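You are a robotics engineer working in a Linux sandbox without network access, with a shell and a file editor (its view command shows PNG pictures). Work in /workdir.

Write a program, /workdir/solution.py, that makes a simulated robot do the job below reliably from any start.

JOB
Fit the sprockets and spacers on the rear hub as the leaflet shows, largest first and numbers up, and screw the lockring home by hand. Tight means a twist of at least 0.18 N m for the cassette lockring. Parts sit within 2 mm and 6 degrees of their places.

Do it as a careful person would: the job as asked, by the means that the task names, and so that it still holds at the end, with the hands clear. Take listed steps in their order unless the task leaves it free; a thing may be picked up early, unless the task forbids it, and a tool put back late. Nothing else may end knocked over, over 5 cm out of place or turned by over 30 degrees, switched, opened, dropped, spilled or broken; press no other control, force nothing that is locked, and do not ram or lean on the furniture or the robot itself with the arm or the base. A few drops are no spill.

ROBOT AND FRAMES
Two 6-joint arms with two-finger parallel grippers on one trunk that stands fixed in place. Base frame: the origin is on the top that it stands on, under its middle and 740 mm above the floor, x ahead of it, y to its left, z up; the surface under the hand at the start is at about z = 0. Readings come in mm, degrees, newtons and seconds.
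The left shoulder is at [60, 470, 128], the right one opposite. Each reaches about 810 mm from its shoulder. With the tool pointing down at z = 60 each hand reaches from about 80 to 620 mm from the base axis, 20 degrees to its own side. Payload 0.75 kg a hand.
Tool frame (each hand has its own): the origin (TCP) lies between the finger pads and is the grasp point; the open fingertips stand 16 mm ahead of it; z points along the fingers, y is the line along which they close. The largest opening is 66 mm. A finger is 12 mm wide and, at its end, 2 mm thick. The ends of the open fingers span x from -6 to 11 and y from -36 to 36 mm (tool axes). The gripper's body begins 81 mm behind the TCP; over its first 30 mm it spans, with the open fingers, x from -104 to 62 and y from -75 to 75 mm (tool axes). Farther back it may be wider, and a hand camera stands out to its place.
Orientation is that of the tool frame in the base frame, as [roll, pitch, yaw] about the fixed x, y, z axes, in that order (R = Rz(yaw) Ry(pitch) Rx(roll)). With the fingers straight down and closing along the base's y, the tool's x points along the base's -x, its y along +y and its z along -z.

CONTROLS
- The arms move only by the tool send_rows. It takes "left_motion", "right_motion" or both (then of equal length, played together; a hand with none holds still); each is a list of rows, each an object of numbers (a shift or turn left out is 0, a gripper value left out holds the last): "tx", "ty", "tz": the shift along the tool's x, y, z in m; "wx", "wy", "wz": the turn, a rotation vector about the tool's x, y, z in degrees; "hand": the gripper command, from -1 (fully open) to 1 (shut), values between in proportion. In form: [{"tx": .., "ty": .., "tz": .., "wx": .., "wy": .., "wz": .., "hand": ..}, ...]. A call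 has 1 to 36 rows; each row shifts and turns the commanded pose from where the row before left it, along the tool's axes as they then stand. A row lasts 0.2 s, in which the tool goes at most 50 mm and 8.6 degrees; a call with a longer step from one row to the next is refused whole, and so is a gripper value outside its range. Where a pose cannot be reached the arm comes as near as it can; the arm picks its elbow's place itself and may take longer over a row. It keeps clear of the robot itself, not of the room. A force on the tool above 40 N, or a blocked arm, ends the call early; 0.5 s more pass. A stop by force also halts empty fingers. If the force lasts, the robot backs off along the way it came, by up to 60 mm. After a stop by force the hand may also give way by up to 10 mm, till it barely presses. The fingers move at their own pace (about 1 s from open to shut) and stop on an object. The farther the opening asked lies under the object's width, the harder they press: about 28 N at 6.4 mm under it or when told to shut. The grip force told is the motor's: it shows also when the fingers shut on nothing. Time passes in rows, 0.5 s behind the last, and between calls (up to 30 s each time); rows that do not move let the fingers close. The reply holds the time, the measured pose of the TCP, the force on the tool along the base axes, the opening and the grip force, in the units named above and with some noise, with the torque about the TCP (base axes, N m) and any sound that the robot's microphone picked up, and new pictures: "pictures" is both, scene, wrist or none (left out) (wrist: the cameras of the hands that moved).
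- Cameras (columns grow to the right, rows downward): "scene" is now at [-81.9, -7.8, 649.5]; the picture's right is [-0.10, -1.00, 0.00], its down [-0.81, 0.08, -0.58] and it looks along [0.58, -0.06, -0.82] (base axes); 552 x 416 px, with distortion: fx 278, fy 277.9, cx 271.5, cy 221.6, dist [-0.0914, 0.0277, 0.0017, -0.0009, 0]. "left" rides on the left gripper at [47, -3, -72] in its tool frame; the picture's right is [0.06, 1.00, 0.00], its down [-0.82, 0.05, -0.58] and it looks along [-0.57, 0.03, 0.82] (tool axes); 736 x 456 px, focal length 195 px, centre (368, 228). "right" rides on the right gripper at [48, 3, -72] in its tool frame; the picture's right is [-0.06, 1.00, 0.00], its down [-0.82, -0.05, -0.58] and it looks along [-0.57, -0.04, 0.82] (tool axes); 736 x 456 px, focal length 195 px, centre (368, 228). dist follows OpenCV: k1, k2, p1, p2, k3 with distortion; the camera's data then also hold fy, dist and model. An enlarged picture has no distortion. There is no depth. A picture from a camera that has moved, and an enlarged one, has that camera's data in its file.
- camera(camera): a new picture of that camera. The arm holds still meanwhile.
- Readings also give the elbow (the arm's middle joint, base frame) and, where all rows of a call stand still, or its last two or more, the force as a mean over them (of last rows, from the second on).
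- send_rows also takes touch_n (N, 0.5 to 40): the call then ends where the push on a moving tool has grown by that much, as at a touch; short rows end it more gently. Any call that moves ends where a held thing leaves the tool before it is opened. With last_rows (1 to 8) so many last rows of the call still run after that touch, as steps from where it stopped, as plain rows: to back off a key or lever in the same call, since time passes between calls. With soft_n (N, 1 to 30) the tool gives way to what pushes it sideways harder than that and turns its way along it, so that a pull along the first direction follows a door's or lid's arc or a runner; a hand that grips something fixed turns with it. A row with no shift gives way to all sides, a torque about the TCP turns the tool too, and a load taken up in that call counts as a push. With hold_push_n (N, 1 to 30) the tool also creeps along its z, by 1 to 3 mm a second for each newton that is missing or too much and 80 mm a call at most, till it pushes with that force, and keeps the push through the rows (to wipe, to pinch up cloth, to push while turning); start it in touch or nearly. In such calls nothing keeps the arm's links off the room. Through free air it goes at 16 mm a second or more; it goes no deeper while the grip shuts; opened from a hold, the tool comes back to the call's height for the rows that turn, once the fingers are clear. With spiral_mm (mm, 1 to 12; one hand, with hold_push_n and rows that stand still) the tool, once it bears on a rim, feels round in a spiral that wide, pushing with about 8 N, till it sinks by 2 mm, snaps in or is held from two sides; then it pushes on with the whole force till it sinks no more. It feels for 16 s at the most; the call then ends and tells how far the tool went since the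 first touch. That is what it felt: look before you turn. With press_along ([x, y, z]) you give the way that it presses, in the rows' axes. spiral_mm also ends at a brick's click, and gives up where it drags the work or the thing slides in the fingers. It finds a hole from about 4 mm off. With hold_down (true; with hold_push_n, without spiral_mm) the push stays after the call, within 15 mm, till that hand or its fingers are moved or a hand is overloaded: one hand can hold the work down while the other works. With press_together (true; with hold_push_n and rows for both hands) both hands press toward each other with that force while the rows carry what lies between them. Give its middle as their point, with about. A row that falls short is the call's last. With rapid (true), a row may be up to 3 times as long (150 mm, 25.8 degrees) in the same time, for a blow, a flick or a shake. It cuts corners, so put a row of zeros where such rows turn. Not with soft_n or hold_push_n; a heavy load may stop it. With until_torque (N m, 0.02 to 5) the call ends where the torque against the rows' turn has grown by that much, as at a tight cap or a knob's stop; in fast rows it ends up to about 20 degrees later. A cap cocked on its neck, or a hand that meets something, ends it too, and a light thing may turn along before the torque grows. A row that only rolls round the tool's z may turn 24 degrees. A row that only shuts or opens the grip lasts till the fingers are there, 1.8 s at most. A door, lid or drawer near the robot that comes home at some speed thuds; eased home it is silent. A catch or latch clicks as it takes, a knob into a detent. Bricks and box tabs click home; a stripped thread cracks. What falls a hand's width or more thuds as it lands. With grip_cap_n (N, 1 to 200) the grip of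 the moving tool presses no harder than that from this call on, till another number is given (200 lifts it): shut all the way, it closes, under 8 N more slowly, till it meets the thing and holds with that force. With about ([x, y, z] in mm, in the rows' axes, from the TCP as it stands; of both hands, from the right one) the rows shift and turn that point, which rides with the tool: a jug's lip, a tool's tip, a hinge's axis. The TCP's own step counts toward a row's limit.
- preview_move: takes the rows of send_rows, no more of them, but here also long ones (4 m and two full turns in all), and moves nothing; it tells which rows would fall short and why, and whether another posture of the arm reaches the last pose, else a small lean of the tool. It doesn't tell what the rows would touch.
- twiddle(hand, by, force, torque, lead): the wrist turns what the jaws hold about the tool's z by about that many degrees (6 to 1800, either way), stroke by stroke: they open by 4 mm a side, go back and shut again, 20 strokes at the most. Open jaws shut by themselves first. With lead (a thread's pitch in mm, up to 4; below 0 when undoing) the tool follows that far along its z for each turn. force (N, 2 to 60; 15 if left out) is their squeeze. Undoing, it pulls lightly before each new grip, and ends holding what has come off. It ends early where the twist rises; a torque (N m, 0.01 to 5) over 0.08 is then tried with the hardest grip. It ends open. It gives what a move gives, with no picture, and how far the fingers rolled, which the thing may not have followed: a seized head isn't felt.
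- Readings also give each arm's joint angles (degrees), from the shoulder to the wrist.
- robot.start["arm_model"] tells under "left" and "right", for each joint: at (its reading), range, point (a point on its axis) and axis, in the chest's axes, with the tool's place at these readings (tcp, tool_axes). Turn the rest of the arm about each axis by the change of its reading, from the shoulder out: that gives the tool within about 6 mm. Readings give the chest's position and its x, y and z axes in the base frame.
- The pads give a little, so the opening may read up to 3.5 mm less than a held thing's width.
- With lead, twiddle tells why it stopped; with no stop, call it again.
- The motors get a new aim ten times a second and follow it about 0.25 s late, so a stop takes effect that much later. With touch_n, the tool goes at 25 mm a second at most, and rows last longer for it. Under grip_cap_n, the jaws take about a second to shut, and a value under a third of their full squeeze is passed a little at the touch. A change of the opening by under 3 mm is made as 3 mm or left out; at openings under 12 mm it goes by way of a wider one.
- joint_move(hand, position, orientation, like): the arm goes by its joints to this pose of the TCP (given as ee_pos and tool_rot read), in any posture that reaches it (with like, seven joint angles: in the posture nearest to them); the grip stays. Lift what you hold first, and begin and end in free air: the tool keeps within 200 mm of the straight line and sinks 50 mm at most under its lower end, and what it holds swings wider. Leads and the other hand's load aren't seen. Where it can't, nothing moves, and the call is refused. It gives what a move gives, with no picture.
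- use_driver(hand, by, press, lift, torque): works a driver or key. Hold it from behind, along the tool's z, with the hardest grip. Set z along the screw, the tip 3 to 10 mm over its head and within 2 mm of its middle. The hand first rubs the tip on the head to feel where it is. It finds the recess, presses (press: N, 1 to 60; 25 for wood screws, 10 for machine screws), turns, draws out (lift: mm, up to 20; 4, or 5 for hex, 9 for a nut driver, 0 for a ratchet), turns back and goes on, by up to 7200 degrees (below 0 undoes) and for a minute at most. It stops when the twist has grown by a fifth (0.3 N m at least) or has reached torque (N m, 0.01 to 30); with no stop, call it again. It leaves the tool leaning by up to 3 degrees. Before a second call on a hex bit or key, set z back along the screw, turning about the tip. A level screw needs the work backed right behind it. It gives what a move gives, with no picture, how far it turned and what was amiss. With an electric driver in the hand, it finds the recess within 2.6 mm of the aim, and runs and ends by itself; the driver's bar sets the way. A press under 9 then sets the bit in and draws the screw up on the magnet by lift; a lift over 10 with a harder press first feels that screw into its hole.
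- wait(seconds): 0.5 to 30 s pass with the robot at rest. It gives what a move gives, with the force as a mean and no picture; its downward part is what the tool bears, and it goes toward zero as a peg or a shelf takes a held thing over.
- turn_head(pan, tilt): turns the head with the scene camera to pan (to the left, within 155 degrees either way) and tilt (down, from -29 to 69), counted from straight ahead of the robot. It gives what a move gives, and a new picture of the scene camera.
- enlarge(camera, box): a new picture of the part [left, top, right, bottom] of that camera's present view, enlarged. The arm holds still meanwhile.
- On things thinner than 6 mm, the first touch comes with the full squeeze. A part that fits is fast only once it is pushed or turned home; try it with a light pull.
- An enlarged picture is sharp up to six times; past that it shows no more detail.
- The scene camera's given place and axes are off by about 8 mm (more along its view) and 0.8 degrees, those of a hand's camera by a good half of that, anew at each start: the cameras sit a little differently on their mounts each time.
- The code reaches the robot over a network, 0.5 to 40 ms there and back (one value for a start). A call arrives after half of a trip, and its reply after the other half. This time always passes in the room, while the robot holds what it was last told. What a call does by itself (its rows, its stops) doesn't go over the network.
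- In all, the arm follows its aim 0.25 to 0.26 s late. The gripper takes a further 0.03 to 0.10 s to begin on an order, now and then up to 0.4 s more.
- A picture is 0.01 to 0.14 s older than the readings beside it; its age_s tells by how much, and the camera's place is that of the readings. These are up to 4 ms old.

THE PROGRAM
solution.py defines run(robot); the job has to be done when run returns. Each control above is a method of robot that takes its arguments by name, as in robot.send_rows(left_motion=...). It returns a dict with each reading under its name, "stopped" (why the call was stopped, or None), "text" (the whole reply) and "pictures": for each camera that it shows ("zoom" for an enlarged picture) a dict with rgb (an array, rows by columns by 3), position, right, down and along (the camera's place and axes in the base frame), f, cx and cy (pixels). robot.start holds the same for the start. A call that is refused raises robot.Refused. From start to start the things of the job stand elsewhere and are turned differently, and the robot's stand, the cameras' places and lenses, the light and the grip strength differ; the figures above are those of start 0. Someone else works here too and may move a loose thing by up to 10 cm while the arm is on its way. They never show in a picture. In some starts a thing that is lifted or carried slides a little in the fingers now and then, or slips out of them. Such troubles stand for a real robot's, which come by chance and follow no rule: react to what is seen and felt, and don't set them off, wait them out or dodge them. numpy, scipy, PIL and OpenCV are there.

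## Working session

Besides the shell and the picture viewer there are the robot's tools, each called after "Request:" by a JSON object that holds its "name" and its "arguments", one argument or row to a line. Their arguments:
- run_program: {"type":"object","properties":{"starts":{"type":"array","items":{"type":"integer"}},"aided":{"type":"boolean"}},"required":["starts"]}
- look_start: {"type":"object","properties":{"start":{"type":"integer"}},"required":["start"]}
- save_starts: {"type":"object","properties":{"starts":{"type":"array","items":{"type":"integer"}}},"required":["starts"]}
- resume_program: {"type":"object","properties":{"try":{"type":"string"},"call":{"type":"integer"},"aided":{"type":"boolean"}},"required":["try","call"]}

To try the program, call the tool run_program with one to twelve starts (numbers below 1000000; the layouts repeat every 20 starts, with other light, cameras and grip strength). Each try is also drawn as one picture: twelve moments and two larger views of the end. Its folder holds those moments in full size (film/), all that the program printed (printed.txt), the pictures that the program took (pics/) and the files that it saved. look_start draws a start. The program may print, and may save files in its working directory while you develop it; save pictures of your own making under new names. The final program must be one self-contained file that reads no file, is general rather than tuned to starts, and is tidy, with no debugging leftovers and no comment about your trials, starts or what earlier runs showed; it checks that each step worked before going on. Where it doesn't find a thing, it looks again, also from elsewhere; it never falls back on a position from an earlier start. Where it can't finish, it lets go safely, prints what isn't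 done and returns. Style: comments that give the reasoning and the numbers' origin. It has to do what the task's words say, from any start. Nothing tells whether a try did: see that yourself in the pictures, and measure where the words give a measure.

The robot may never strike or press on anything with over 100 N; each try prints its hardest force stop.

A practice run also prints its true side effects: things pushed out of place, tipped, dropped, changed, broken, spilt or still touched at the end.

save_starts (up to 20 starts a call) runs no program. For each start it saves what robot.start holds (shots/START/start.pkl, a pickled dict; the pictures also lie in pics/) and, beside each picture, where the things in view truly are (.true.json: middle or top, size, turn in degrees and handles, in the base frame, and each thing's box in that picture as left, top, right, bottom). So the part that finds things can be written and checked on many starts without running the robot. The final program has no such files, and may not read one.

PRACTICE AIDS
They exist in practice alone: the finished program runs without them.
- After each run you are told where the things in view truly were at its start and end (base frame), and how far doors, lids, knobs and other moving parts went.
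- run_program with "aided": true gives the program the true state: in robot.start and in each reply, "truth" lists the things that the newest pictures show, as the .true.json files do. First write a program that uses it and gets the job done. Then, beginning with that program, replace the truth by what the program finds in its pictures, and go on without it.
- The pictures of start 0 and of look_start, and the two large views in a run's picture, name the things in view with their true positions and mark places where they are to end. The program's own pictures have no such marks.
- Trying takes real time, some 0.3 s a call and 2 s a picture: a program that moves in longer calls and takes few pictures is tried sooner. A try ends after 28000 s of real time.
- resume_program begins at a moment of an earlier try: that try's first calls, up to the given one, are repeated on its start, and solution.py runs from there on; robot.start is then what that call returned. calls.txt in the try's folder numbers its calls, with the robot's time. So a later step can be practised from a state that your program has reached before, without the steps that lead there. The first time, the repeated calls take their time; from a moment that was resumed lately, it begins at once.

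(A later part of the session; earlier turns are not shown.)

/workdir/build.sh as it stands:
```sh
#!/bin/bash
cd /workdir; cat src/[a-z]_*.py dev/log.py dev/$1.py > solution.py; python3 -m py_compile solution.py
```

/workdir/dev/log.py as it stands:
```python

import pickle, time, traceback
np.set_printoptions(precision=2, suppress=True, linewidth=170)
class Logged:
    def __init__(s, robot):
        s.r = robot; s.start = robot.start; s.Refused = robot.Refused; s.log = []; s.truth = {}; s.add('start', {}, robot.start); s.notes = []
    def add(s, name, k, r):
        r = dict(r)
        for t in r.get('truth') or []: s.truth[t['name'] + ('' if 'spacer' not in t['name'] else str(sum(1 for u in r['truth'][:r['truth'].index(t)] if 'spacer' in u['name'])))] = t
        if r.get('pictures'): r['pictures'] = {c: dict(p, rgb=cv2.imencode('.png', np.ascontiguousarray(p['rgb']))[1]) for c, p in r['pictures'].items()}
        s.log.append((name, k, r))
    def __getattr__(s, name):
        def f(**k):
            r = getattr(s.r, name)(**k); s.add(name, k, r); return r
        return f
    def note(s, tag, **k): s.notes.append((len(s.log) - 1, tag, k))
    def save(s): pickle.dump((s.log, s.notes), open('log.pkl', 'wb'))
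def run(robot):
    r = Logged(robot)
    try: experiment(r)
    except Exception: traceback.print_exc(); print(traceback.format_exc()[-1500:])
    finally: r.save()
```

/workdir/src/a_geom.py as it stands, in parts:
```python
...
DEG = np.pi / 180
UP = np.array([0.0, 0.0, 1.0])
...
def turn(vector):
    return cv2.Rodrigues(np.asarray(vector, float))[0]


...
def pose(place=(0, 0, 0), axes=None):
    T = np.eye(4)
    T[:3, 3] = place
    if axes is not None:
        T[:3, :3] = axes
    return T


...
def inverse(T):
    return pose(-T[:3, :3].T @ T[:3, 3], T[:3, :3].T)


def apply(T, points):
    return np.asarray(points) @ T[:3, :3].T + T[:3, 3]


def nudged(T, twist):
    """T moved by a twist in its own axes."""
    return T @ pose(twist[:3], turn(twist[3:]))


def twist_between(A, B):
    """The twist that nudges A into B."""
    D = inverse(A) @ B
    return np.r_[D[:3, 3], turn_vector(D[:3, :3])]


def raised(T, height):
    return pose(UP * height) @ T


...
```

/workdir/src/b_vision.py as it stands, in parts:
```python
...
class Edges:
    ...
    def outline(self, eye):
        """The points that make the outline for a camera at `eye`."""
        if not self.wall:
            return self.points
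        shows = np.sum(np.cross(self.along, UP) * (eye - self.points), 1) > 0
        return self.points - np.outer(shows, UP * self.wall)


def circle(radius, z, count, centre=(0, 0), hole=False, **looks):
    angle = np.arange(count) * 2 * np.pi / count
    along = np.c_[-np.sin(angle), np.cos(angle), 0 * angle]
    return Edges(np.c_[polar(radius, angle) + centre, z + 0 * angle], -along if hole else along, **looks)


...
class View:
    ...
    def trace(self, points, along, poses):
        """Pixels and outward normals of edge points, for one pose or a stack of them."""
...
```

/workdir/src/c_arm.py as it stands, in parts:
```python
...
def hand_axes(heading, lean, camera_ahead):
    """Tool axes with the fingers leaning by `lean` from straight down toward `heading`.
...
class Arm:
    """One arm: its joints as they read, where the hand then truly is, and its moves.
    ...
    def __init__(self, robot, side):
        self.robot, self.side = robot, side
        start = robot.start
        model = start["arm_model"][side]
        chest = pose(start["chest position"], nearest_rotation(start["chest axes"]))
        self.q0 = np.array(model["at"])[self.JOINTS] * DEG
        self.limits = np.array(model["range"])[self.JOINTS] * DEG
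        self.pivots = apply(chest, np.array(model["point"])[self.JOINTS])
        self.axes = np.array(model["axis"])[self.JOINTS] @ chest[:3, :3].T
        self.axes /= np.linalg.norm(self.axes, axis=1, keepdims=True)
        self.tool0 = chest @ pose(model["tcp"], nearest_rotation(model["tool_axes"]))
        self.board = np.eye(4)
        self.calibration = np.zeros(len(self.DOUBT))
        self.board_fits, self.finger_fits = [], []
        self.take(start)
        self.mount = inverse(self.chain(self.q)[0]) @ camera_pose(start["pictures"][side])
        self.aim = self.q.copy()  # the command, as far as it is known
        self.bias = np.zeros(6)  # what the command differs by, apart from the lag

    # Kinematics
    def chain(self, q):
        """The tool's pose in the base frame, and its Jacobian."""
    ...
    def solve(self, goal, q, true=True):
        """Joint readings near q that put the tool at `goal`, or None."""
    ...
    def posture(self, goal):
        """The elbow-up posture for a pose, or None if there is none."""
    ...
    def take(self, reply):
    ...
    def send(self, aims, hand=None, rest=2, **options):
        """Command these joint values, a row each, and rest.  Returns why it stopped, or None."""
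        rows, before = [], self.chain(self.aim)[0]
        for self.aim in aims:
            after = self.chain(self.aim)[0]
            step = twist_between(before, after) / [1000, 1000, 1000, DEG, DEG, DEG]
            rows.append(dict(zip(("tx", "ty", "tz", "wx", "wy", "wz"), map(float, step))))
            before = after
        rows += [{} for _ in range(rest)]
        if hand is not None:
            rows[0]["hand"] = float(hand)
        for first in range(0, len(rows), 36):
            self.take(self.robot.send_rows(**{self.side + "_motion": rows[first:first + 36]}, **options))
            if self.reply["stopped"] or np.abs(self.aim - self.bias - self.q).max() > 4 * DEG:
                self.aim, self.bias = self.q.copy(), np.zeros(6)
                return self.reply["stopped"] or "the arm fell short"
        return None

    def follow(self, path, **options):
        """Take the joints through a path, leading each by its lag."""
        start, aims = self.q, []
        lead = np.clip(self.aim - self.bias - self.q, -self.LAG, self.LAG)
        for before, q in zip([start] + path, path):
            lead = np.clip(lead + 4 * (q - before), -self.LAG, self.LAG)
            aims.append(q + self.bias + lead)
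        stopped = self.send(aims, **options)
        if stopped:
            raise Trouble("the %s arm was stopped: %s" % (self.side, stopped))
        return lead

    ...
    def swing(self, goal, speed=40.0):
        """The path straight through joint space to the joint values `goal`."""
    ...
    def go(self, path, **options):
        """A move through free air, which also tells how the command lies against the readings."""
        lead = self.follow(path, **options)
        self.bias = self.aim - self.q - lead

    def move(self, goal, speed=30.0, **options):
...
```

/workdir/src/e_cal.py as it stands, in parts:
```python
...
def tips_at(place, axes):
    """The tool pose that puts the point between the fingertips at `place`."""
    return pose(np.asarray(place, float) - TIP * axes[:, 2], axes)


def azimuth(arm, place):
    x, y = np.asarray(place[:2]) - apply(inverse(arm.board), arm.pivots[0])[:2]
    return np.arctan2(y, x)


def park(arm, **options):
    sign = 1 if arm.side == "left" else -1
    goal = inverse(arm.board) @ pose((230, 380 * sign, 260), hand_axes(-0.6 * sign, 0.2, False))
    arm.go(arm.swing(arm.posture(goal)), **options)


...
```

```bash
cd /workdir; cat > dev/rl.py <<'E'
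import pickle,time,sys,glob
exec(''.join(open(f).read() for f in sorted(glob.glob('/workdir/src/[a-z]_*.py'))))
np.set_printoptions(precision=2,suppress=True,linewidth=190)
class Rb: pass
def load(run):
    L,N=pickle.load(open(glob.glob(f'/workdir/runs/{run}*/log.pkl')[0],'rb'))
    for nm,k,r in L:
        for c,p in (r.get('pictures') or {}).items(): p['rgb']=cv2.imdecode(p['rgb'],1)
    rb=Rb();rb.start=L[0][2]
    return L,N,rb
def sheet(ims,cols=2,out='/tmp/a.png',w=736,gamma=1):
    ims=[cv2.resize((255*(np.clip(i,0,255)/255.)**gamma).astype(np.uint8),(w,w*456//736),interpolation=cv2.INTER_AREA) for i in ims]
    ims+=[ims[0]*0]*(-len(ims)%cols)
    cv2.imwrite(out,np.vstack([np.hstack(ims[j:j+cols]) for j in range(0,len(ims),cols)])[...,::-1])
def overlay(v,shape,T,img=None,col=(0,255,0)):
    img=v.rgb.astype(np.uint8).copy() if img is None else img
    for e in shape:
        px,n,ok=v.trace(e.outline(apply(inverse(T),v.camera[:3,3])),e.along,T)
        for u in px[ok]: cv2.circle(img,(int(round(u[0]*16)),int(round(u[1]*16))),14,col,-1,cv2.LINE_AA,4)
    return img
E
cat > /tmp/v.py <<'E'
exec(open('/workdir/dev/rl.py').read())
L,N,rb=load('009_start4');a=Arm(rb,'left')
print(L[-1][2]['text'][-900:]); print(len(L[-1][1]['left_motion']))
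C=a.chain(a.q)[0]; qc=a.q.copy()
for i,(nm,k,r) in enumerate(L):
    if nm!='send_rows' or 'left_motion' not in k: continue
    for row in k['left_motion']:
        C=nudged(C,np.array([row.get(x,0) for x in('tx','ty','tz','wx','wy','wz')])*[1000,1000,1000,DEG,DEG,DEG])
    a.take(r); qc=a.solve(C,a.q,False)
    if i<52 or i>68: print(i,len(k['left_motion']),'qc',qc/DEG,'e',(qc-a.q)/DEG,np.array(r['left_joint angles'])[a.JOINTS]-a.q/DEG if i<19 else '')
E
python3 /tmp/v.py
```

```text
clock: 144.1
left_ee_pos: [228.9, 381.8, 247.6]
left_tool_rot: [178.8, 12.4, 136.7]
left_force: [1.3, -0.7, -3.9]
left_moment: [-0.04, -0.16, -0.01]
left_opening: 65.8
left_gripper_force: 0.0
left_joint angles: [24.6, -40.1, 0.0, 121.1, 2.8, 87.0, -18.5]
left_elbow: [-74.1, 531.9, 396.1]
right_ee_pos: [227.4, -380.8, 259.3]
right_tool_rot: [179.6, 12.2, -146.1]
right_force: [0.6, -0.4, -0.8]
right_moment: [-0.01, -0.02, -0.02]
right_opening: 66.0
right_gripper_force: 0.1
right_joint angles: [25.9, -39.8, 0.0, 118.7, 2.1, 89.1, -7.9]
right_elbow: [-72.0, -534.0, 397.1]
left joints allow a turn about the tool's z of: [150.0, -190.0]
chest position: [0.0, 0.0, 128.0]
chest axes: [[1.0, 0.0, 0.0], [0.0, 1.0, 0.0], [0.0, 0.0, 1.0]]
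head pan, tilt: [7.7, 68.8]
36
1 16 qc [ 26.11 -39.35 118.17   1.72  89.45  -8.12] e [ 1.33  0.05  0.06 -0.87 -0.14  1.38] [-0.08 -0.09 -0.01  0.02  0.    0.  ]
3 16 qc [72.32  1.09 86.31 -1.06 93.44 11.46] e [ 0.09  0.54 -0.71  0.22  0.3  -0.04] [ 0.07 -0.05  0.08 -0.02 -0.04 -0.  ]
5 14 qc [ 62.8   -3.76 109.75  12.68  83.79  50.32] e [-0.25 -0.66  0.61  0.24 -0.29  0.06] [ 0.05 -0.01  0.06 -0.03 -0.08  0.04]
7 28 qc [ 67.34  -0.99  94.98   4.78  84.89 -61.84] e [ 0.1   0.54 -0.68  0.1   0.22 -0.28] [-0.04 -0.07  0.13  0.02 -0.07 -0.04]
9 16 qc [ 72.14  -4.21 100.79   0.33  58.39   1.2 ] e [ 0.07 -0.68  0.04  0.27  0.08  0.05] [-0.06 -0.07  0.04  0.04 -0.01 -0.05]
11 34 qc [  77.17   -0.55   98.88  -20.75   60.18 -132.77] e [-0.08  0.53 -0.42  0.32 -0.16 -0.56] [ 0.05 -0.01  0.09 -0.03 -0.04  0.11]
13 9 qc [  72.88  -16.01  125.27  -17.08   58.68 -121.25] e [ 0.18  0.28 -0.38  0.1   0.22  0.11] [-0.   -0.01  0.05 -0.02 -0.06  0.06]
15 12 qc [  54.05    0.37  104.66    0.46   76.55 -109.14] e [-0.07  0.64 -0.58  0.12  0.15  0.09] [-0.02 -0.04  0.07 -0.03 -0.    0.03]
17 16 qc [  74.36   -5.06  102.99  -19.39   57.62 -137.26] e [-0.12 -0.47 -0.78  0.19  0.03 -0.58] [ 0.02  0.1  -0.07 -0.02  0.11  0.08]
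18 6 qc [  70.68    9.59   88.9   -17.38   57.43 -141.52] e [-0.24  0.95 -0.96  0.2   0.13 -0.22] [-0.02  0.06  0.04 -0.02 -0.    0.  ]
19 2 qc [  70.2     8.24   88.72  -17.27   57.33 -141.22] e [-0.48 -0.47 -0.84  0.42 -0.17 -0.4 ] 
20 8 qc [  71.04   10.04   90.51  -18.07   55.74 -140.5 ] e [ 0.16  0.6   0.08  0.1  -0.08 -0.17] 
21 2 qc [  70.36    7.9    89.21  -17.18   57.32 -141.29] e [-0.18 -0.63 -0.75  0.1  -0.17 -0.01] 
22 8 qc [  71.2     9.7    91.    -17.98   55.74 -140.57] e [ 0.2   0.77 -0.12  0.03 -0.05 -0.14] 
23 2 qc [  70.4     8.06   89.    -17.24   57.36 -141.26] e [-0.28 -0.5  -1.07  0.46 -0.01 -0.37] 
24 8 qc [  71.24    9.86   90.79  -18.04   55.77 -140.54] e [ 0.32  0.61 -0.11 -0.1  -0.11  0.15] 
25 2 qc [  70.47    7.97   89.01  -17.32   57.32 -141.08] e [-0.52 -0.77 -0.93  0.57  0.26 -0.58] 
26 8 qc [  71.31    9.77   90.8   -18.12   55.73 -140.36] e [ 0.01  0.73 -0.29  0.28  0.16 -0.43] 
27 2 qc [  70.32    8.     88.91  -17.12   57.47 -141.36] e [-0.22 -0.87 -0.74  0.29 -0.09 -0.26] 
28 8 qc [  71.16    9.8    90.69  -17.92   55.88 -140.64] e [-0.05  0.61 -0.2   0.22  0.18 -0.39] 
29 2 qc [  70.22    7.94   88.92  -17.08   57.54 -141.45] e [-0.3  -0.72 -0.82  0.15  0.1  -0.1 ] 
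30 8 qc [  71.06    9.74   90.71  -17.88   55.95 -140.73] e [ 0.12  0.77 -0.04 -0.06 -0.06 -0.05] 
31 4 qc [  71.06    9.81   91.01  -17.96   55.61 -140.59] e [-0.05  0.71 -0.05  0.07 -0.07 -0.37] 
32 4 qc [  71.06    9.87   91.31  -18.04   55.26 -140.45] e [-0.06  0.8  -0.24  0.05  0.05 -0.31] 
33 4 qc [  71.06    9.94   91.6   -18.12   54.92 -140.31] e [-0.04  0.81 -0.26 -0.04 -0.01 -0.24] 
34 4 qc [  71.06   10.01   91.89  -18.2    54.57 -140.16] e [-0.04  0.87 -0.32  0.04  0.06 -0.28] 
35 4 qc [  71.06   10.09   92.18  -18.29   54.23 -140.02] e [-0.04  0.69 -0.07  0.02  0.01 -0.25] 
36 3 qc [  70.49   10.18   87.98  -17.38   57.42 -141.59] e [-0.32  0.57 -0.77  0.28  0.17 -0.19] 
37 2 qc [  69.82    8.59   88.16  -17.     57.47 -141.61] e [-0.31 -1.06 -0.33  0.16 -0.08 -0.17] 
38 8 qc [  70.66   10.39   89.96  -17.8    55.88 -140.89] e [-0.01  0.75 -0.27  0.13  0.07 -0.34] 
39 2 qc [  69.88    8.59   88.11  -16.95   57.57 -141.89] e [-0.56 -0.52 -1.09  0.55  0.25 -0.6 ] 
40 8 qc [  70.72   10.39   89.9   -17.75   55.98 -141.17] e [-0.03  0.83 -0.51  0.24  0.4  -0.4 ] 
41 2 qc [  69.86    8.66   87.87  -16.84   57.9  -141.94] e [-0.41 -0.65 -1.    0.18  0.1  -0.22] 
42 8 qc [  70.7    10.46   89.66  -17.64   56.31 -141.22] e [ 0.24  0.76 -0.23  0.02  0.26 -0.19] 
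43 2 qc [  70.02    8.62   88.04  -16.97   57.81 -141.82] e [-0.21 -0.68 -1.    0.21  0.34 -0.01] 
44 8 qc [  70.86   10.42   89.83  -17.77   56.22 -141.1 ] e [ 0.    0.73 -0.1   0.12 -0.2  -0.19] 
45 2 qc [  69.95    8.59   88.18  -16.97   57.5  -141.77] e [-0.24 -0.62 -1.19  0.17  0.45 -0.22] 
46 8 qc [  70.79   10.39   89.97  -17.77   55.92 -141.05] e [ 0.1   0.78 -0.24  0.04  0.01 -0.35] 
47 2 qc [  69.98    8.61   88.16  -17.01   57.51 -141.84] e [-0.27 -0.49 -1.46  0.49  0.49 -0.48] 
48 8 qc [  70.82   10.41   89.95  -17.81   55.92 -141.12] e [ 0.1   0.84 -0.44 -0.06  0.35 -0.27] 
49 4 qc [  70.82   10.47   90.25  -17.89   55.58 -140.98] e [ 0.09  0.92 -0.44 -0.12  0.3  -0.14] 
50 4 qc [  70.82   10.54   90.55  -17.97   55.23 -140.84] e [ 0.13  0.91 -0.46 -0.31  0.32  0.  ] 
51 4 qc [  70.82   10.6    90.84  -18.05   54.89 -140.7 ] e [ 0.04  0.8  -0.34  0.04  0.2  -0.18] 
69 4 qc [  71.32    8.93   93.02  -18.55   54.56 -139.83] e [-0.01  0.73 -0.24  0.03  0.22 -0.3 ] 
70 4 qc [  71.32    9.     93.31  -18.63   54.22 -139.68] e [-0.14  0.69 -0.34  0.05  0.23 -0.45] 
71 4 qc [  71.32    9.08   93.6   -18.72   53.88 -139.54] e [-0.15  0.71 -0.17  0.08  0.12 -0.43] 
72 3 qc [  71.05    7.57   92.33  -18.11   54.78 -140.01] e [-0.46 -0.7  -0.95  0.54  0.35 -0.78] 
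74 4 qc [  70.89    6.59   89.17  -17.19   58.49 -141.71] e [-0.59 -0.76 -0.82  0.45  0.02 -0.71] 
75 7 qc [  81.2    -8.53  107.28  -22.23   59.67 -129.57] e [-0.44 -0.47 -0.32  0.51  0.42 -0.87] 
76 8 qc [  72.27  -16.81  133.44  -24.46   40.41 -130.31] e [-1.08 -0.02 -0.33  0.85 -0.07 -1.48] 
77 4 qc [  72.27  -16.81  133.44  -24.46   40.41 -130.31] e [-1.06  0.01 -0.38  0.85 -0.05 -1.47] 
79 5 qc [  72.27  -16.81  133.44  -24.46   40.41 -130.31] e [-0.88  0.08 -0.46  0.28  0.09 -0.79] 
81 5 qc [  72.27  -16.81  133.44  -24.46   40.41 -130.31] e [-0.94  0.17 -0.5   0.97 -0.19 -1.79] 
83 5 qc [  72.27  -16.81  133.44  -24.46   40.41 -130.31] e [-0.94  0.19 -0.51  0.37 -0.2  -0.9 ] 
85 7 qc [  72.27  -16.81  133.44  -24.46   40.41 -130.31] e [-0.96  0.16 -0.53  0.93  0.05 -1.61] 
86 36 qc [ 26.07 -39.36 119.44   1.88  87.68 -16.75] e [ 1.41  0.74 -1.68 -0.92  0.8   1.69] 
```

```bash
cd /workdir; cat dev/e5.py; cat > /tmp/v.py <<'E'
exec(open('/workdir/dev/rl.py').read())
L=pickle.load(open('/workdir/runs/008_start3/log.pkl','rb'));rb=Rb();rb.start=L[0][2];a=Arm(rb,'left')
prev=None;n=0
for i,(nm,k,r) in enumerate(L):
    if nm!='send_rows' or 'left_motion' not in k: continue
    a.take(r); qc=r['qc']['left']
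    if prev is not None:
        dq=(a.q-prev[0])/DEG;dc=(qc-prev[1])/DEG
        if 'soft_n' in k and n<26 or i<16: n+='soft_n' in k; print(i,len(k['left_motion']),[x for x in k if x!='left_motion'],round(r['clock']-prev[2],1),'dc',dc,'dq',dq)
    prev=(a.q,qc,r['clock'])
E
python3 /tmp/v.py
```

```text
def run(robot):
    b = Bot(robot); h = 'left'
    try:
        b.go('right', [250, -330, 250], down())
        b.go(h, [250, 80, 200], down(-60, 25), still=3)
        def series(name, n, f):
            P = []; t0 = b.last['clock']
            for i in range(n):
                b.call('send_rows', **f(i)); T = b.T(h); P.append(np.r_[T[:3, 3], np.degrees(b.q(h))])
            P = np.array(P); D = np.diff(P, axis=0)
            print(name, 'dt %.2f' % ((b.last['clock'] - t0) / n), 'mean', D.mean(0)[:3], 'sd', D.std(0))
            print('    ', ' '.join('%.1f,%.1f,%.1f' % tuple(d) for d in D[:12, :3]))
        series('zero', 8, lambda i: dict(left_motion=[{}]))
        series('1e-3mm', 14, lambda i: dict(left_motion=[dict(ty=1e-6)]))
        series('0.05mm', 14, lambda i: dict(left_motion=[dict(ty=5e-5)]))
        series('0.3mm', 20, lambda i: dict(left_motion=[dict(ty=3e-4)]))
        series('0.3mm+4still', 20, lambda i: dict(left_motion=[dict(ty=3e-4)] + [{}] * 4))
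        series('0.3mm in 5', 20, lambda i: dict(left_motion=[dict(ty=6e-5)] * 5))
        series('0.3mm touch', 20, lambda i: dict(left_motion=[dict(ty=3e-4)], touch_n=30))
        series('-1mm', 20, lambda i: dict(left_motion=[dict(ty=-1e-3)]))
        series('2mm x5', 12, lambda i: dict(left_motion=[dict(ty=4e-4)] * 5))
        series('0.3mm soft', 14, lambda i: dict(left_motion=[dict(ty=3e-4)], soft_n=30))
        series('0.3mm rapid', 14, lambda i: dict(left_motion=[dict(ty=3e-4)], rapid=True))
        series('roll', 14, lambda i: dict(left_motion=[dict(wz=0.3)]))
        series('hand', 8, lambda i: dict(left_motion=[dict(hand=-1 + .1 * i)]))
        series('back and forth', 10, lambda i: dict(left_motion=[dict(ty=-0.01), {}, dict(ty=0.005)] + [dict(ty=0.001)] * 5))
    finally:
        b.save()
3 1 [] 0.7 dc [0. 0. 0. 0. 0. 0.] dq [ 0.01 -0.01  0.01 -0.01 -0.    0.02]
4 1 [] 0.7 dc [0. 0. 0. 0. 0. 0.] dq [ 0.01 -0.02  0.03 -0.   -0.    0.01]
5 1 [] 0.7 dc [0. 0. 0. 0. 0. 0.] dq [-0.01 -0.02  0.02  0.   -0.   -0.01]
6 1 [] 0.8 dc [0. 0. 0. 0. 0. 0.] dq [ 0.01 -0.    0.02 -0.01 -0.02  0.02]
7 1 [] 0.7 dc [0. 0. 0. 0. 0. 0.] dq [ 0.01 -0.02  0.03 -0.   -0.    0.01]
8 1 [] 0.7 dc [0. 0. 0. 0. 0. 0.] dq [ 0.   -0.   -0.02  0.    0.02 -0.  ]
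9 1 [] 0.7 dc [0. 0. 0. 0. 0. 0.] dq [ 0.01 -0.02  0.03 -0.   -0.    0.01]
10 1 [] 0.7 dc [0. 0. 0. 0. 0. 0.] dq [ 0.  0. -0. -0.  0.  0.]
11 1 [] 0.8 dc [0. 0. 0. 0. 0. 0.] dq [ 0.03 -0.06  0.07 -0.02 -0.01  0.04]
12 1 [] 0.7 dc [0. 0. 0. 0. 0. 0.] dq [0. 0. 0. 0. 0. 0.]
13 1 [] 0.7 dc [0. 0. 0. 0. 0. 0.] dq [ 0.01 -0.03  0.01 -0.    0.01  0.01]
14 1 [] 0.7 dc [0. 0. 0. 0. 0. 0.] dq [ 0. -0.  0.  0. -0.  0.]
15 1 [] 0.7 dc [0. 0. 0. 0. 0. 0.] dq [ 0.02 -0.06  0.1  -0.02 -0.14  0.03]
151 1 ['soft_n'] 0.7 dc [0. 0. 0. 0. 0. 0.] dq [-0.01  0.01 -0.01  0.01  0.   -0.02]
152 1 ['soft_n'] 0.7 dc [0. 0. 0. 0. 0. 0.] dq [-0.04 -0.   -0.02  0.02  0.02 -0.04]
153 1 ['soft_n'] 0.8 dc [0. 0. 0. 0. 0. 0.] dq [-0.04  0.   -0.    0.02  0.   -0.04]
154 1 ['soft_n'] 0.7 dc [0. 0. 0. 0. 0. 0.] dq [-0.01  0.01 -0.01  0.01  0.   -0.02]
155 1 ['soft_n'] 0.7 dc [0. 0. 0. 0. 0. 0.] dq [-0.1  -0.    0.    0.05 -0.   -0.11]
156 1 ['soft_n'] 0.7 dc [0. 0. 0. 0. 0. 0.] dq [-0.06 -0.    0.02  0.03 -0.02 -0.07]
157 1 ['soft_n'] 0.7 dc [0. 0. 0. 0. 0. 0.] dq [-0.06 -0.01 -0.01  0.03  0.02 -0.07]
158 1 ['soft_n'] 0.8 dc [0. 0. 0. 0. 0. 0.] dq [-0.07  0.02 -0.06  0.03  0.04 -0.08]
159 1 ['soft_n'] 0.7 dc [0. 0. 0. 0. 0. 0.] dq [-0.06 -0.    0.    0.03 -0.   -0.07]
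160 1 ['soft_n'] 0.7 dc [0. 0. 0. 0. 0. 0.] dq [-0.05  0.01 -0.01  0.03  0.   -0.06]
161 1 ['soft_n'] 0.7 dc [0. 0. 0. 0. 0. 0.] dq [-0.01  0.01 -0.01  0.01  0.   -0.02]
162 1 ['soft_n'] 0.7 dc [0. 0. 0. 0. 0. 0.] dq [-0.08 -0.01 -0.    0.04  0.02 -0.1 ]
163 1 ['soft_n'] 0.7 dc [0. 0. 0. 0. 0. 0.] dq [-0.11  0.01 -0.03  0.06  0.02 -0.13]
164 1 ['soft_n'] 0.8 dc [0. 0. 0. 0. 0. 0.] dq [0. 0. 0. 0. 0. 0.]
```

```bash
cd /workdir; cat > /tmp/v.py <<'E'
exec(open('/workdir/dev/rl.py').read())
L=pickle.load(open('/workdir/runs/008_start3/log.pkl','rb'));rb=Rb();rb.start=L[0][2];a=Arm(rb,'left')
C=a.chain(a.q)[0];prev=None
for i,(nm,k,r) in enumerate(L):
    if nm!='send_rows' or 'left_motion' not in k: continue
    for row in k['left_motion']:
        C=nudged(C,np.array([row.get(x,0) for x in('tx','ty','tz','wx','wy','wz')])*[1000,1000,1000,DEG,DEG,DEG])
    a.take(r); qc=a.solve(C,a.q,False)
    if prev is not None and (43<i<58 or 124<i<136 or 179<i<190):
        print(i,len(k['left_motion']),[x for x in k if x!='left_motion'],'dc',(qc-prev[1])/DEG,'dq',(a.q-prev[0])/DEG,'e',twist_between(C,a.chain(a.q)[0])/[1,1,1,DEG,DEG,DEG],r['left_force'])
    prev=(a.q,qc)
E
python3 /tmp/v.py
```

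```text
44 1 [] dc [-0.05 -0.    0.01  0.02 -0.   -0.06] dq [-0.02 -0.01  0.01  0.01 -0.   -0.03] e [ 1.75 -0.28  2.16 -0.42  0.3   0.18] [0.9, -1.0, 0.2]
45 1 [] dc [-0.05 -0.    0.01  0.02 -0.   -0.06] dq [-0.07 -0.01 -0.01  0.04  0.01 -0.09] e [ 1.68 -0.13  2.08 -0.42  0.3   0.18] [0.2, -1.2, -0.1]
46 1 [] dc [-0.05 -0.    0.01  0.02 -0.   -0.06] dq [-0.03  0.02 -0.02  0.01  0.   -0.04] e [ 1.59 -0.26  2.13 -0.42  0.3   0.18] [-0.3, 0.0, 0.4]
47 1 [] dc [-0.05 -0.    0.01  0.02 -0.   -0.06] dq [ 0.   -0.   -0.02  0.    0.02 -0.  ] e [ 1.55 -0.56  2.04 -0.42  0.3   0.18] [1.1, -1.5, -0.3]
48 1 [] dc [-0.05 -0.    0.01  0.02 -0.   -0.06] dq [-0.21  0.01 -0.05  0.23  0.02 -0.32] e [ 1.29  0.07  1.93 -0.32  0.3   0.18] [1.8, -3.6, 1.0]
49 1 [] dc [-0.05 -0.    0.    0.02 -0.   -0.06] dq [ 0.02  0.   -0.   -0.06  0.01  0.15] e [ 1.29 -0.23  1.93 -0.36  0.3   0.09] [1.3, -3.4, 0.0]
50 1 [] dc [-0.05 -0.    0.    0.02 -0.   -0.06] dq [-0.01 -0.02  0.02  0.   -0.   -0.01] e [ 1.37 -0.48  1.9  -0.36  0.3   0.09] [0.8, -2.9, 0.0]
51 1 [] dc [-0.05 -0.    0.    0.02 -0.   -0.06] dq [-0.1  -0.01 -0.    0.05  0.01 -0.11] e [ 1.34 -0.2   1.8  -0.36  0.3   0.09] [0.5, -0.6, 0.0]
52 1 [] dc [-0.05 -0.    0.    0.02 -0.   -0.06] dq [0. 0. 0. 0. 0. 0.] e [ 1.34 -0.5   1.8  -0.36  0.3   0.09] [-0.1, -1.5, -0.9]
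53 1 [] dc [-0.05 -0.    0.    0.02 -0.   -0.06] dq [-0.1  -0.03  0.02  0.05  0.01 -0.12] e [ 1.38 -0.16  1.67 -0.36  0.3   0.09] [0.0, -0.8, -0.6]
54 1 [] dc [-0.05 -0.    0.    0.02 -0.   -0.06] dq [0. 0. 0. 0. 0. 0.] e [ 1.38 -0.46  1.67 -0.36  0.3   0.09] [-0.3, -0.7, -0.7]
55 1 [] dc [-0.05 -0.    0.    0.02 -0.   -0.06] dq [ 0.   -0.   -0.02  0.    0.02 -0.  ] e [ 1.34 -0.76  1.58 -0.36  0.3   0.09] [0.2, -0.4, -0.5]
56 1 [] dc [-0.05 -0.    0.    0.02 -0.   -0.06] dq [-0.19 -0.02  0.04  0.09 -0.03 -0.23] e [ 1.4   0.1   1.66 -0.36  0.3   0.09] [0.5, -3.4, -0.5]
57 1 [] dc [-0.05 -0.    0.    0.02 -0.   -0.06] dq [ 0.   -0.   -0.02  0.    0.02 -0.  ] e [ 1.36 -0.2   1.57 -0.36  0.3   0.09] [1.1, -2.1, 0.4]
125 1 [] dc [ 0.16  0.01 -0.01 -0.08  0.    0.2 ] dq [0. 0. 0. 0. 0. 0.] e [ 1.06  6.39  0.5  -0.24  0.1  -0.09] [-0.6, 0.0, -0.6]
126 1 [] dc [ 0.16  0.01 -0.01 -0.08  0.    0.2 ] dq [ 0.24 -0.02  0.02 -0.12  0.    0.28] e [ 1.18  5.96  0.44 -0.24  0.1  -0.09] [0.5, 0.8, -0.2]
127 1 [] dc [ 0.16  0.01 -0.01 -0.08  0.    0.2 ] dq [ 0.16 -0.01  0.03 -0.08 -0.02  0.19] e [ 1.31  5.98  0.49 -0.24  0.1  -0.09] [0.7, -1.5, 1.1]
128 1 [] dc [ 0.16  0.01 -0.01 -0.08  0.01  0.2 ] dq [ 0.13  0.   -0.   -0.07  0.    0.16] e [ 1.32  6.18  0.49 -0.24  0.1  -0.09] [1.4, -0.5, 0.9]
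129 1 [] dc [ 0.16  0.01 -0.01 -0.08  0.01  0.2 ] dq [ 0.16  0.05 -0.06 -0.08  0.01  0.19] e [ 1.08  6.22  0.6  -0.24  0.1  -0.09] [0.7, -0.9, 0.1]
130 1 [] dc [ 0.16  0.01 -0.01 -0.08  0.01  0.2 ] dq [ 0.26 -0.03  0.07 -0.14 -0.04  0.32] e [ 1.38  5.62  0.68 -0.24  0.1  -0.09] [0.7, -0.3, -0.7]
131 1 [] dc [ 0.16  0.01 -0.01 -0.08  0.01  0.2 ] dq [ 0.06  0.01 -0.01 -0.03  0.    0.07] e [ 1.36  6.26  0.69 -0.24  0.1  -0.09] [1.4, -0.5, -1.0]
132 1 [] dc [ 0.16  0.01 -0.01 -0.08  0.01  0.2 ] dq [ 0.24 -0.01  0.02 -0.12  0.    0.28] e [ 1.47  5.84  0.64 -0.24  0.1  -0.09] [1.2, -0.1, -0.8]
133 1 [] dc [ 0.16  0.01 -0.01 -0.08  0.01  0.2 ] dq [ 0.04 -0.    0.   -0.02  0.    0.04] e [ 1.49  6.61  0.63 -0.24  0.1  -0.09] [1.1, 0.8, -1.0]
134 1 [] dc [ 0.16  0.01 -0.01 -0.08  0.01  0.2 ] dq [ 0.18 -0.01 -0.04 -0.09  0.06  0.22] e [ 1.42  6.5   0.33 -0.24  0.1  -0.09] [0.5, 0.4, -1.0]
135 1 [] dc [ 0.16  0.01 -0.01 -0.08  0.01  0.2 ] dq [ 0.27  0.07 -0.1  -0.14  0.04  0.32] e [ 1.1   5.82  0.37 -0.24  0.1  -0.09] [0.8, -0.6, 0.5]
180 1 [] dc [ 0.  -0.   0.  -0.  -0.  -0.3] dq [-0.13  0.01 -0.01  0.18  0.   -0.85] e [ 0.82  3.88 -0.25 -0.16 -0.    0.13] [-0.6, 0.1, -0.7]
181 1 [] dc [ 0.  -0.   0.  -0.  -0.  -0.3] dq [0. 0. 0. 0. 0. 0.] e [ 0.84  3.87 -0.25 -0.16 -0.   -0.17] [0.5, -0.4, -0.5]
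182 1 [] dc [ 0.  -0.   0.  -0.  -0.  -0.3] dq [-0.01 -0.01  0.01  0.19  0.   -0.67] e [ 0.87  3.42 -0.26 -0.01 -0.01  0.07] [-0.9, 0.2, -0.4]
183 1 [] dc [ 0.  -0.   0.  -0.  -0.  -0.3] dq [ 0.01 -0.    0.   -0.02 -0.   -0.16] e [ 0.89  3.42 -0.26 -0.02 -0.01 -0.05] [-1.0, -0.4, -1.1]
184 1 [] dc [ 0.  -0.   0.  -0.  -0.  -0.3] dq [-0.04  0.01 -0.01  0.07  0.   -0.17] e [ 0.87  3.5  -0.24  0.02 -0.01 -0.26] [-1.5, 0.8, -0.2]
185 1 [] dc [ 0.  -0.   0.  -0.  -0.  -0.3] dq [-0.13  0.01 -0.03  0.23  0.02 -0.97] e [ 0.8   3.81 -0.31  0.16 -0.02  0.17] [-0.7, -0.3, -0.9]
186 1 [] dc [ 0.  -0.   0.  -0.  -0.  -0.3] dq [0. 0. 0. 0. 0. 0.] e [ 0.82  3.8  -0.31  0.16 -0.02 -0.13] [0.6, -0.2, 0.1]
187 1 [] dc [ 0.  -0.   0.  -0.  -0.  -0.3] dq [ 0.    0.    0.02  0.   -0.02 -0.  ] e [ 0.88  3.8  -0.22  0.16 -0.02 -0.43] [0.3, -1.4, 1.0]
188 1 [] dc [ 0.  -0.   0.  -0.  -0.  -0.3] dq [ 0.03 -0.02  0.01 -0.17 -0.01 -0.24] e [ 0.94  4.06 -0.34  0.03 -0.03 -0.37] [1.8, -1.5, 0.9]
189 1 [] dc [ 0.  -0.   0.  -0.  -0.  -0.3] dq [ 0.02 -0.01  0.02  0.11 -0.01 -0.68] e [ 0.96  3.61 -0.35  0.12 -0.04 -0.04] [0.8, -0.9, -0.4]
```

```bash
cd /workdir; python3 - <<'E'
s=open('src/c_arm.py').read()
s=s.replace("        self.bias = np.zeros(6)  # what the command differs by, apart from the lag\n","")
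s=s.replace("""            if self.reply["stopped"] or np.abs(self.aim - self.bias - self.q).max() > 4 * DEG:
                self.aim, self.bias = self.q.copy(), np.zeros(6)
                return self.reply["stopped"] or "the arm fell short"
        return None""","""            if self.reply["stopped"]:
                self.aim = self.q.copy()
                return self.reply["stopped"]
        if np.linalg.norm(twist_between(before, self.chain(self.q)[0])[:3]) > 35:
            self.aim = self.q.copy()
            return "it fell short"
        return None""")
s=s.replace("np.clip(self.aim - self.bias - self.q,","np.clip(self.aim - self.q,").replace("aims.append(q + self.bias + lead)","aims.append(q + lead)")
s=s.replace("        self.bias = self.aim - self.q - lead\n","        self.aim = self.aim + 0.7 * (self.q + lead - self.aim)\n")
open('src/c_arm.py','w').write(s)
E
cat > dev/x2.py <<'E'
def experiment(robot):
    L, R = Arm(robot, 'left'), Arm(robot, 'right')
    park(L); park(R); a = R
    rng = np.random.default_rng(0)
    G = tips_at((330, 40, 215), hand_axes(azimuth(a, (330, 40)) - 25 * DEG, 30 * DEG, True))
    a.go(a.swing(a.posture(G))); print(a.q / DEG)
    q = a.solve(G, a.q)
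    def err(C): return a.chain(a.q)[0][:3, 3] - C[:3, 3]
    az = azimuth(a, (330, 40)); Rz = turn(UP * az)
    for mode in ({}, dict(soft_n=30)):
        for name, steps in (('1x10', [10]), ('5x2', [2] * 5), ('ease', [4, 3, 1.5, .8, .4, .3]), ('20x.5', [.5] * 20)):
            E = []
            for k in range(8):
                C = pose(rng.uniform(-1.5, 1.5, 3)) @ G
                qe = a.solve(C, q); back = a.solve(raised(C, 10), q); sg = np.sign(qe - back + 1e-6)
                side = np.array([1.0, 0, 0, 0, 0, 0]) * DEG
                a.send([back - side - 1.5 * sg * a.LAG] * 2 + [back] * 2, rest=0)
                a.send([a.solve(raised(C, 10 - s), q) for s in np.cumsum(steps)], rest=2, **mode)
                E.append(err(C) @ Rz)
            print(mode, name, 'mean', np.mean(E, 0), 'sd', np.std(E, 0))
    for mode in ({}, dict(soft_n=30), dict(touch_n=30)):
        for name, d in (('down', -UP), ('in', -Rz[:, 0]), ('side', Rz[:, 1])):
            C = pose(-12 * d) @ G; a.send([a.solve(C, q)] * 2, rest=0); a.send([a.solve(pose(-k * d) @ G, q) for k in (8, 4, 2, 1, 0)], **mode)
            E = []
            for k in range(1, 15):
                C = pose(0.3 * k * d) @ G; a.send([a.solve(C, q)], rest=0, **mode); E.append(err(C) @ Rz)
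            E = np.array(E); print(mode, name, 'sd', E.std(0), 'step sd', np.diff(E, axis=0).std(0))
E
./build.sh x2
```

```text
(no output)
```

Request:
{"name": "run_program", "arguments": {
  "starts": [0,4],
  "aided": true
}}

```text
start 0: the program ran to its end; ended at 380 s after 276 calls; force stops 0; side effects: none; picture: runs/010_start0/film.png
truly, at the start (base frame, mm): sprocket cluster middle [385.0, 195.0, 54.0], turned -90.0 degrees; spacer ring middle [260.0, 245.0, 50.0], turned -90.0 degrees; seventeen-tooth sprocket middle [400.0, -195.0, 49.0], turned -90.0 degrees; spacer ring middle [260.0, 177.0, 50.0], turned -90.0 degrees; fifteen-tooth sprocket middle [275.0, -95.0, 49.0], turned -90.0 degrees; spacer ring middle [260.0, 109.0, 50.0], turned -90.0 degrees; thirteen-tooth sprocket middle [395.0, -90.0, 49.0], turned -90.0 degrees; collared sprocket middle [275.0, -190.0, 51.0], turned -90.0 degrees; cassette lockring middle [258.0, 20.0, 37.0], turned -90.0 degrees; rear hub middle [370.0, 20.0, 92.0], turned -90.0 degrees; cassette work board middle [340.0, 20.0, 26.0], turned -90.0 degrees; cassette leaflet middle [609.0, 77.0, 133.0], turned -84.0 degrees
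truly, at the end (base frame, mm): sprocket cluster middle [385.0, 195.0, 54.0], turned -90.0 degrees; spacer ring middle [260.0, 245.0, 50.0], turned -90.0 degrees; seventeen-tooth sprocket middle [400.0, -195.0, 49.0], turned -90.0 degrees; spacer ring middle [260.0, 177.0, 50.0], turned -90.0 degrees; fifteen-tooth sprocket middle [275.0, -95.0, 49.0], turned -90.0 degrees; spacer ring middle [260.0, 109.0, 50.0], turned -90.0 degrees; thirteen-tooth sprocket middle [395.0, -90.0, 49.0], turned -90.0 degrees; collared sprocket middle [275.0, -190.0, 51.0], turned -90.0 degrees; cassette lockring middle [258.0, 20.0, 37.0], turned -90.0 degrees; rear hub middle [370.0, 20.0, 92.0], turned -90.0 degrees; cassette work board middle [340.0, 20.0, 26.0], turned -90.0 degrees; cassette leaflet middle [609.0, 77.0, 133.0], turned -84.0 degrees
[  67.68   26.39   58.9   -16.12   70.   -147.65]
{} 1x10 mean [ 1.77  0.74 -6.2 ] sd [0.44 0.87 2.34]
{} 5x2 mean [ 1.65  0.06 -4.89] sd [0.35 1.15 1.1 ]
{} ease mean [ 1.53 -0.91 -7.4 ] sd [0.4  0.73 2.55]
{} 20x.5 mean [ 2.85 -1.86  1.65] sd [0.99 0.85 1.78]
{'soft_n': 30} 1x10 mean [ 3.8  -3.51 -1.71] sd [1.01 1.34 3.54]
{'soft_n': 30} 5x2 mean [ 0.23 -6.93 -0.74] sd [1.21 0.92 2.46]
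{'soft_n': 30} ease mean [-1.06 -6.03  2.99] sd [0.72 1.24 1.38]
{'soft_n': 30} 20x.5 mean [ 0.74 -4.2  10.48] sd [1.33 1.29 2.68]
{} down sd [0.34 0.11 2.31] step sd [0.28 0.11 1.16]
{} in sd [0.26 0.07 0.46] step sd [0.38 0.07 0.55]
{} side sd [0.15 0.31 0.22] step sd [0.17 0.44 0.21]
{'soft_n': 30} down sd [0.2  0.12 1.09] step sd [0.22 0.08 0.75]
{'soft_n': 30} in sd [0.43 0.13 0.1 ] step sd [0.35 0.07 0.11]
{'soft_n': 30} side sd [0.14 0.27 0.56] step sd [0.1  0.43 0.05]
{'touch_n': 30} down sd [0.26 0.12 0.73] step sd [0.19 0.08 0.59]
{'touch_n': 30} in sd [0.21 0.19 0.47] step sd [0.25 0.15 0.46]
{'touch_n': 30} side sd [0.23 0.51 0.64] step sd [0.23 0.48 0.61]

start 4: the program ran to its end; ended at 380 s after 276 calls; force stops 0; side effects: none; picture: runs/010_start4/film.png
truly, at the start (base frame, mm): sprocket cluster middle [285.0, 195.0, 54.0], turned -90.0 degrees; spacer ring middle [160.0, 245.0, 50.0], turned -90.0 degrees; seventeen-tooth sprocket middle [300.0, -195.0, 49.0], turned -90.0 degrees; spacer ring middle [160.0, 177.0, 50.0], turned -90.0 degrees; fifteen-tooth sprocket middle [175.0, -95.0, 49.0], turned -90.0 degrees; spacer ring middle [160.0, 109.0, 50.0], turned -90.0 degrees; thirteen-tooth sprocket middle [295.0, -90.0, 49.0], turned -90.0 degrees; collared sprocket middle [175.0, -190.0, 51.0], turned -90.0 degrees; cassette lockring middle [158.0, 20.0, 37.0], turned -90.0 degrees; rear hub middle [270.0, 20.0, 92.0], turned -90.0 degrees; cassette work board middle [240.0, 20.0, 26.0], turned -90.0 degrees; cassette leaflet middle [517.0, 79.0, 133.0], turned -85.0 degrees
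truly, at the end (base frame, mm): sprocket cluster middle [285.0, 195.0, 54.0], turned -90.0 degrees; spacer ring middle [160.0, 245.0, 50.0], turned -90.0 degrees; seventeen-tooth sprocket middle [300.0, -195.0, 49.0], turned -90.0 degrees; spacer ring middle [160.0, 177.0, 50.0], turned -90.0 degrees; fifteen-tooth sprocket middle [175.0, -95.0, 49.0], turned -90.0 degrees; spacer ring middle [160.0, 109.0, 50.0], turned -90.0 degrees; thirteen-tooth sprocket middle [295.0, -90.0, 49.0], turned -90.0 degrees; collared sprocket middle [175.0, -190.0, 51.0], turned -90.0 degrees; cassette lockring middle [158.0, 20.0, 37.0], turned -90.0 degrees; rear hub middle [270.0, 20.0, 92.0], turned -90.0 degrees; cassette work board middle [240.0, 20.0, 26.0], turned -90.0 degrees; cassette leaflet middle [517.0, 79.0, 133.0], turned -85.0 degrees; abrasives box middle [560.0, 505.0, 35.0], turned -86.0 degrees
[  67.41   26.5    58.91  -15.71   69.98 -147.73]
{} 1x10 mean [ 2.62  0.2  -6.16] sd [0.58 1.   1.94]
{} 5x2 mean [ 1.68  0.25 -5.62] sd [0.42 0.76 1.18]
{} ease mean [ 1.05 -0.12 -5.86] sd [0.39 0.69 2.36]
{} 20x.5 mean [ 2.5  -1.    2.94] sd [0.91 0.57 3.51]
{'soft_n': 30} 1x10 mean [ 3.03 -0.56  1.33] sd [0.64 0.55 2.02]
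{'soft_n': 30} 5x2 mean [-0.21 -0.18  4.28] sd [1.05 0.83 2.8 ]
{'soft_n': 30} ease mean [-1.3  -0.1   3.32] sd [0.75 0.81 1.82]
{'soft_n': 30} 20x.5 mean [-0.08 -2.64  8.09] sd [1.47 1.13 3.01]
{} down sd [0.32 0.08 0.83] step sd [0.27 0.06 0.79]
{} in sd [0.2  0.13 0.58] step sd [0.27 0.12 0.4 ]
{} side sd [0.14 0.43 0.32] step sd [0.1  0.38 0.39]
{'soft_n': 30} down sd [0.17 0.11 0.64] step sd [0.14 0.13 0.49]
{'soft_n': 30} in sd [0.37 0.15 0.29] step sd [0.45 0.14 0.22]
{'soft_n': 30} side sd [0.16 0.41 0.14] step sd [0.06 0.59 0.07]
{'touch_n': 30} down sd [0.22 0.61 1.03] step sd [0.23 0.36 0.59]
{'touch_n': 30} in sd [0.61 0.09 0.32] step sd [0.3  0.1  0.29]
{'touch_n': 30} side sd [0.13 0.34 0.54] step sd [0.14 0.42 0.16]
```

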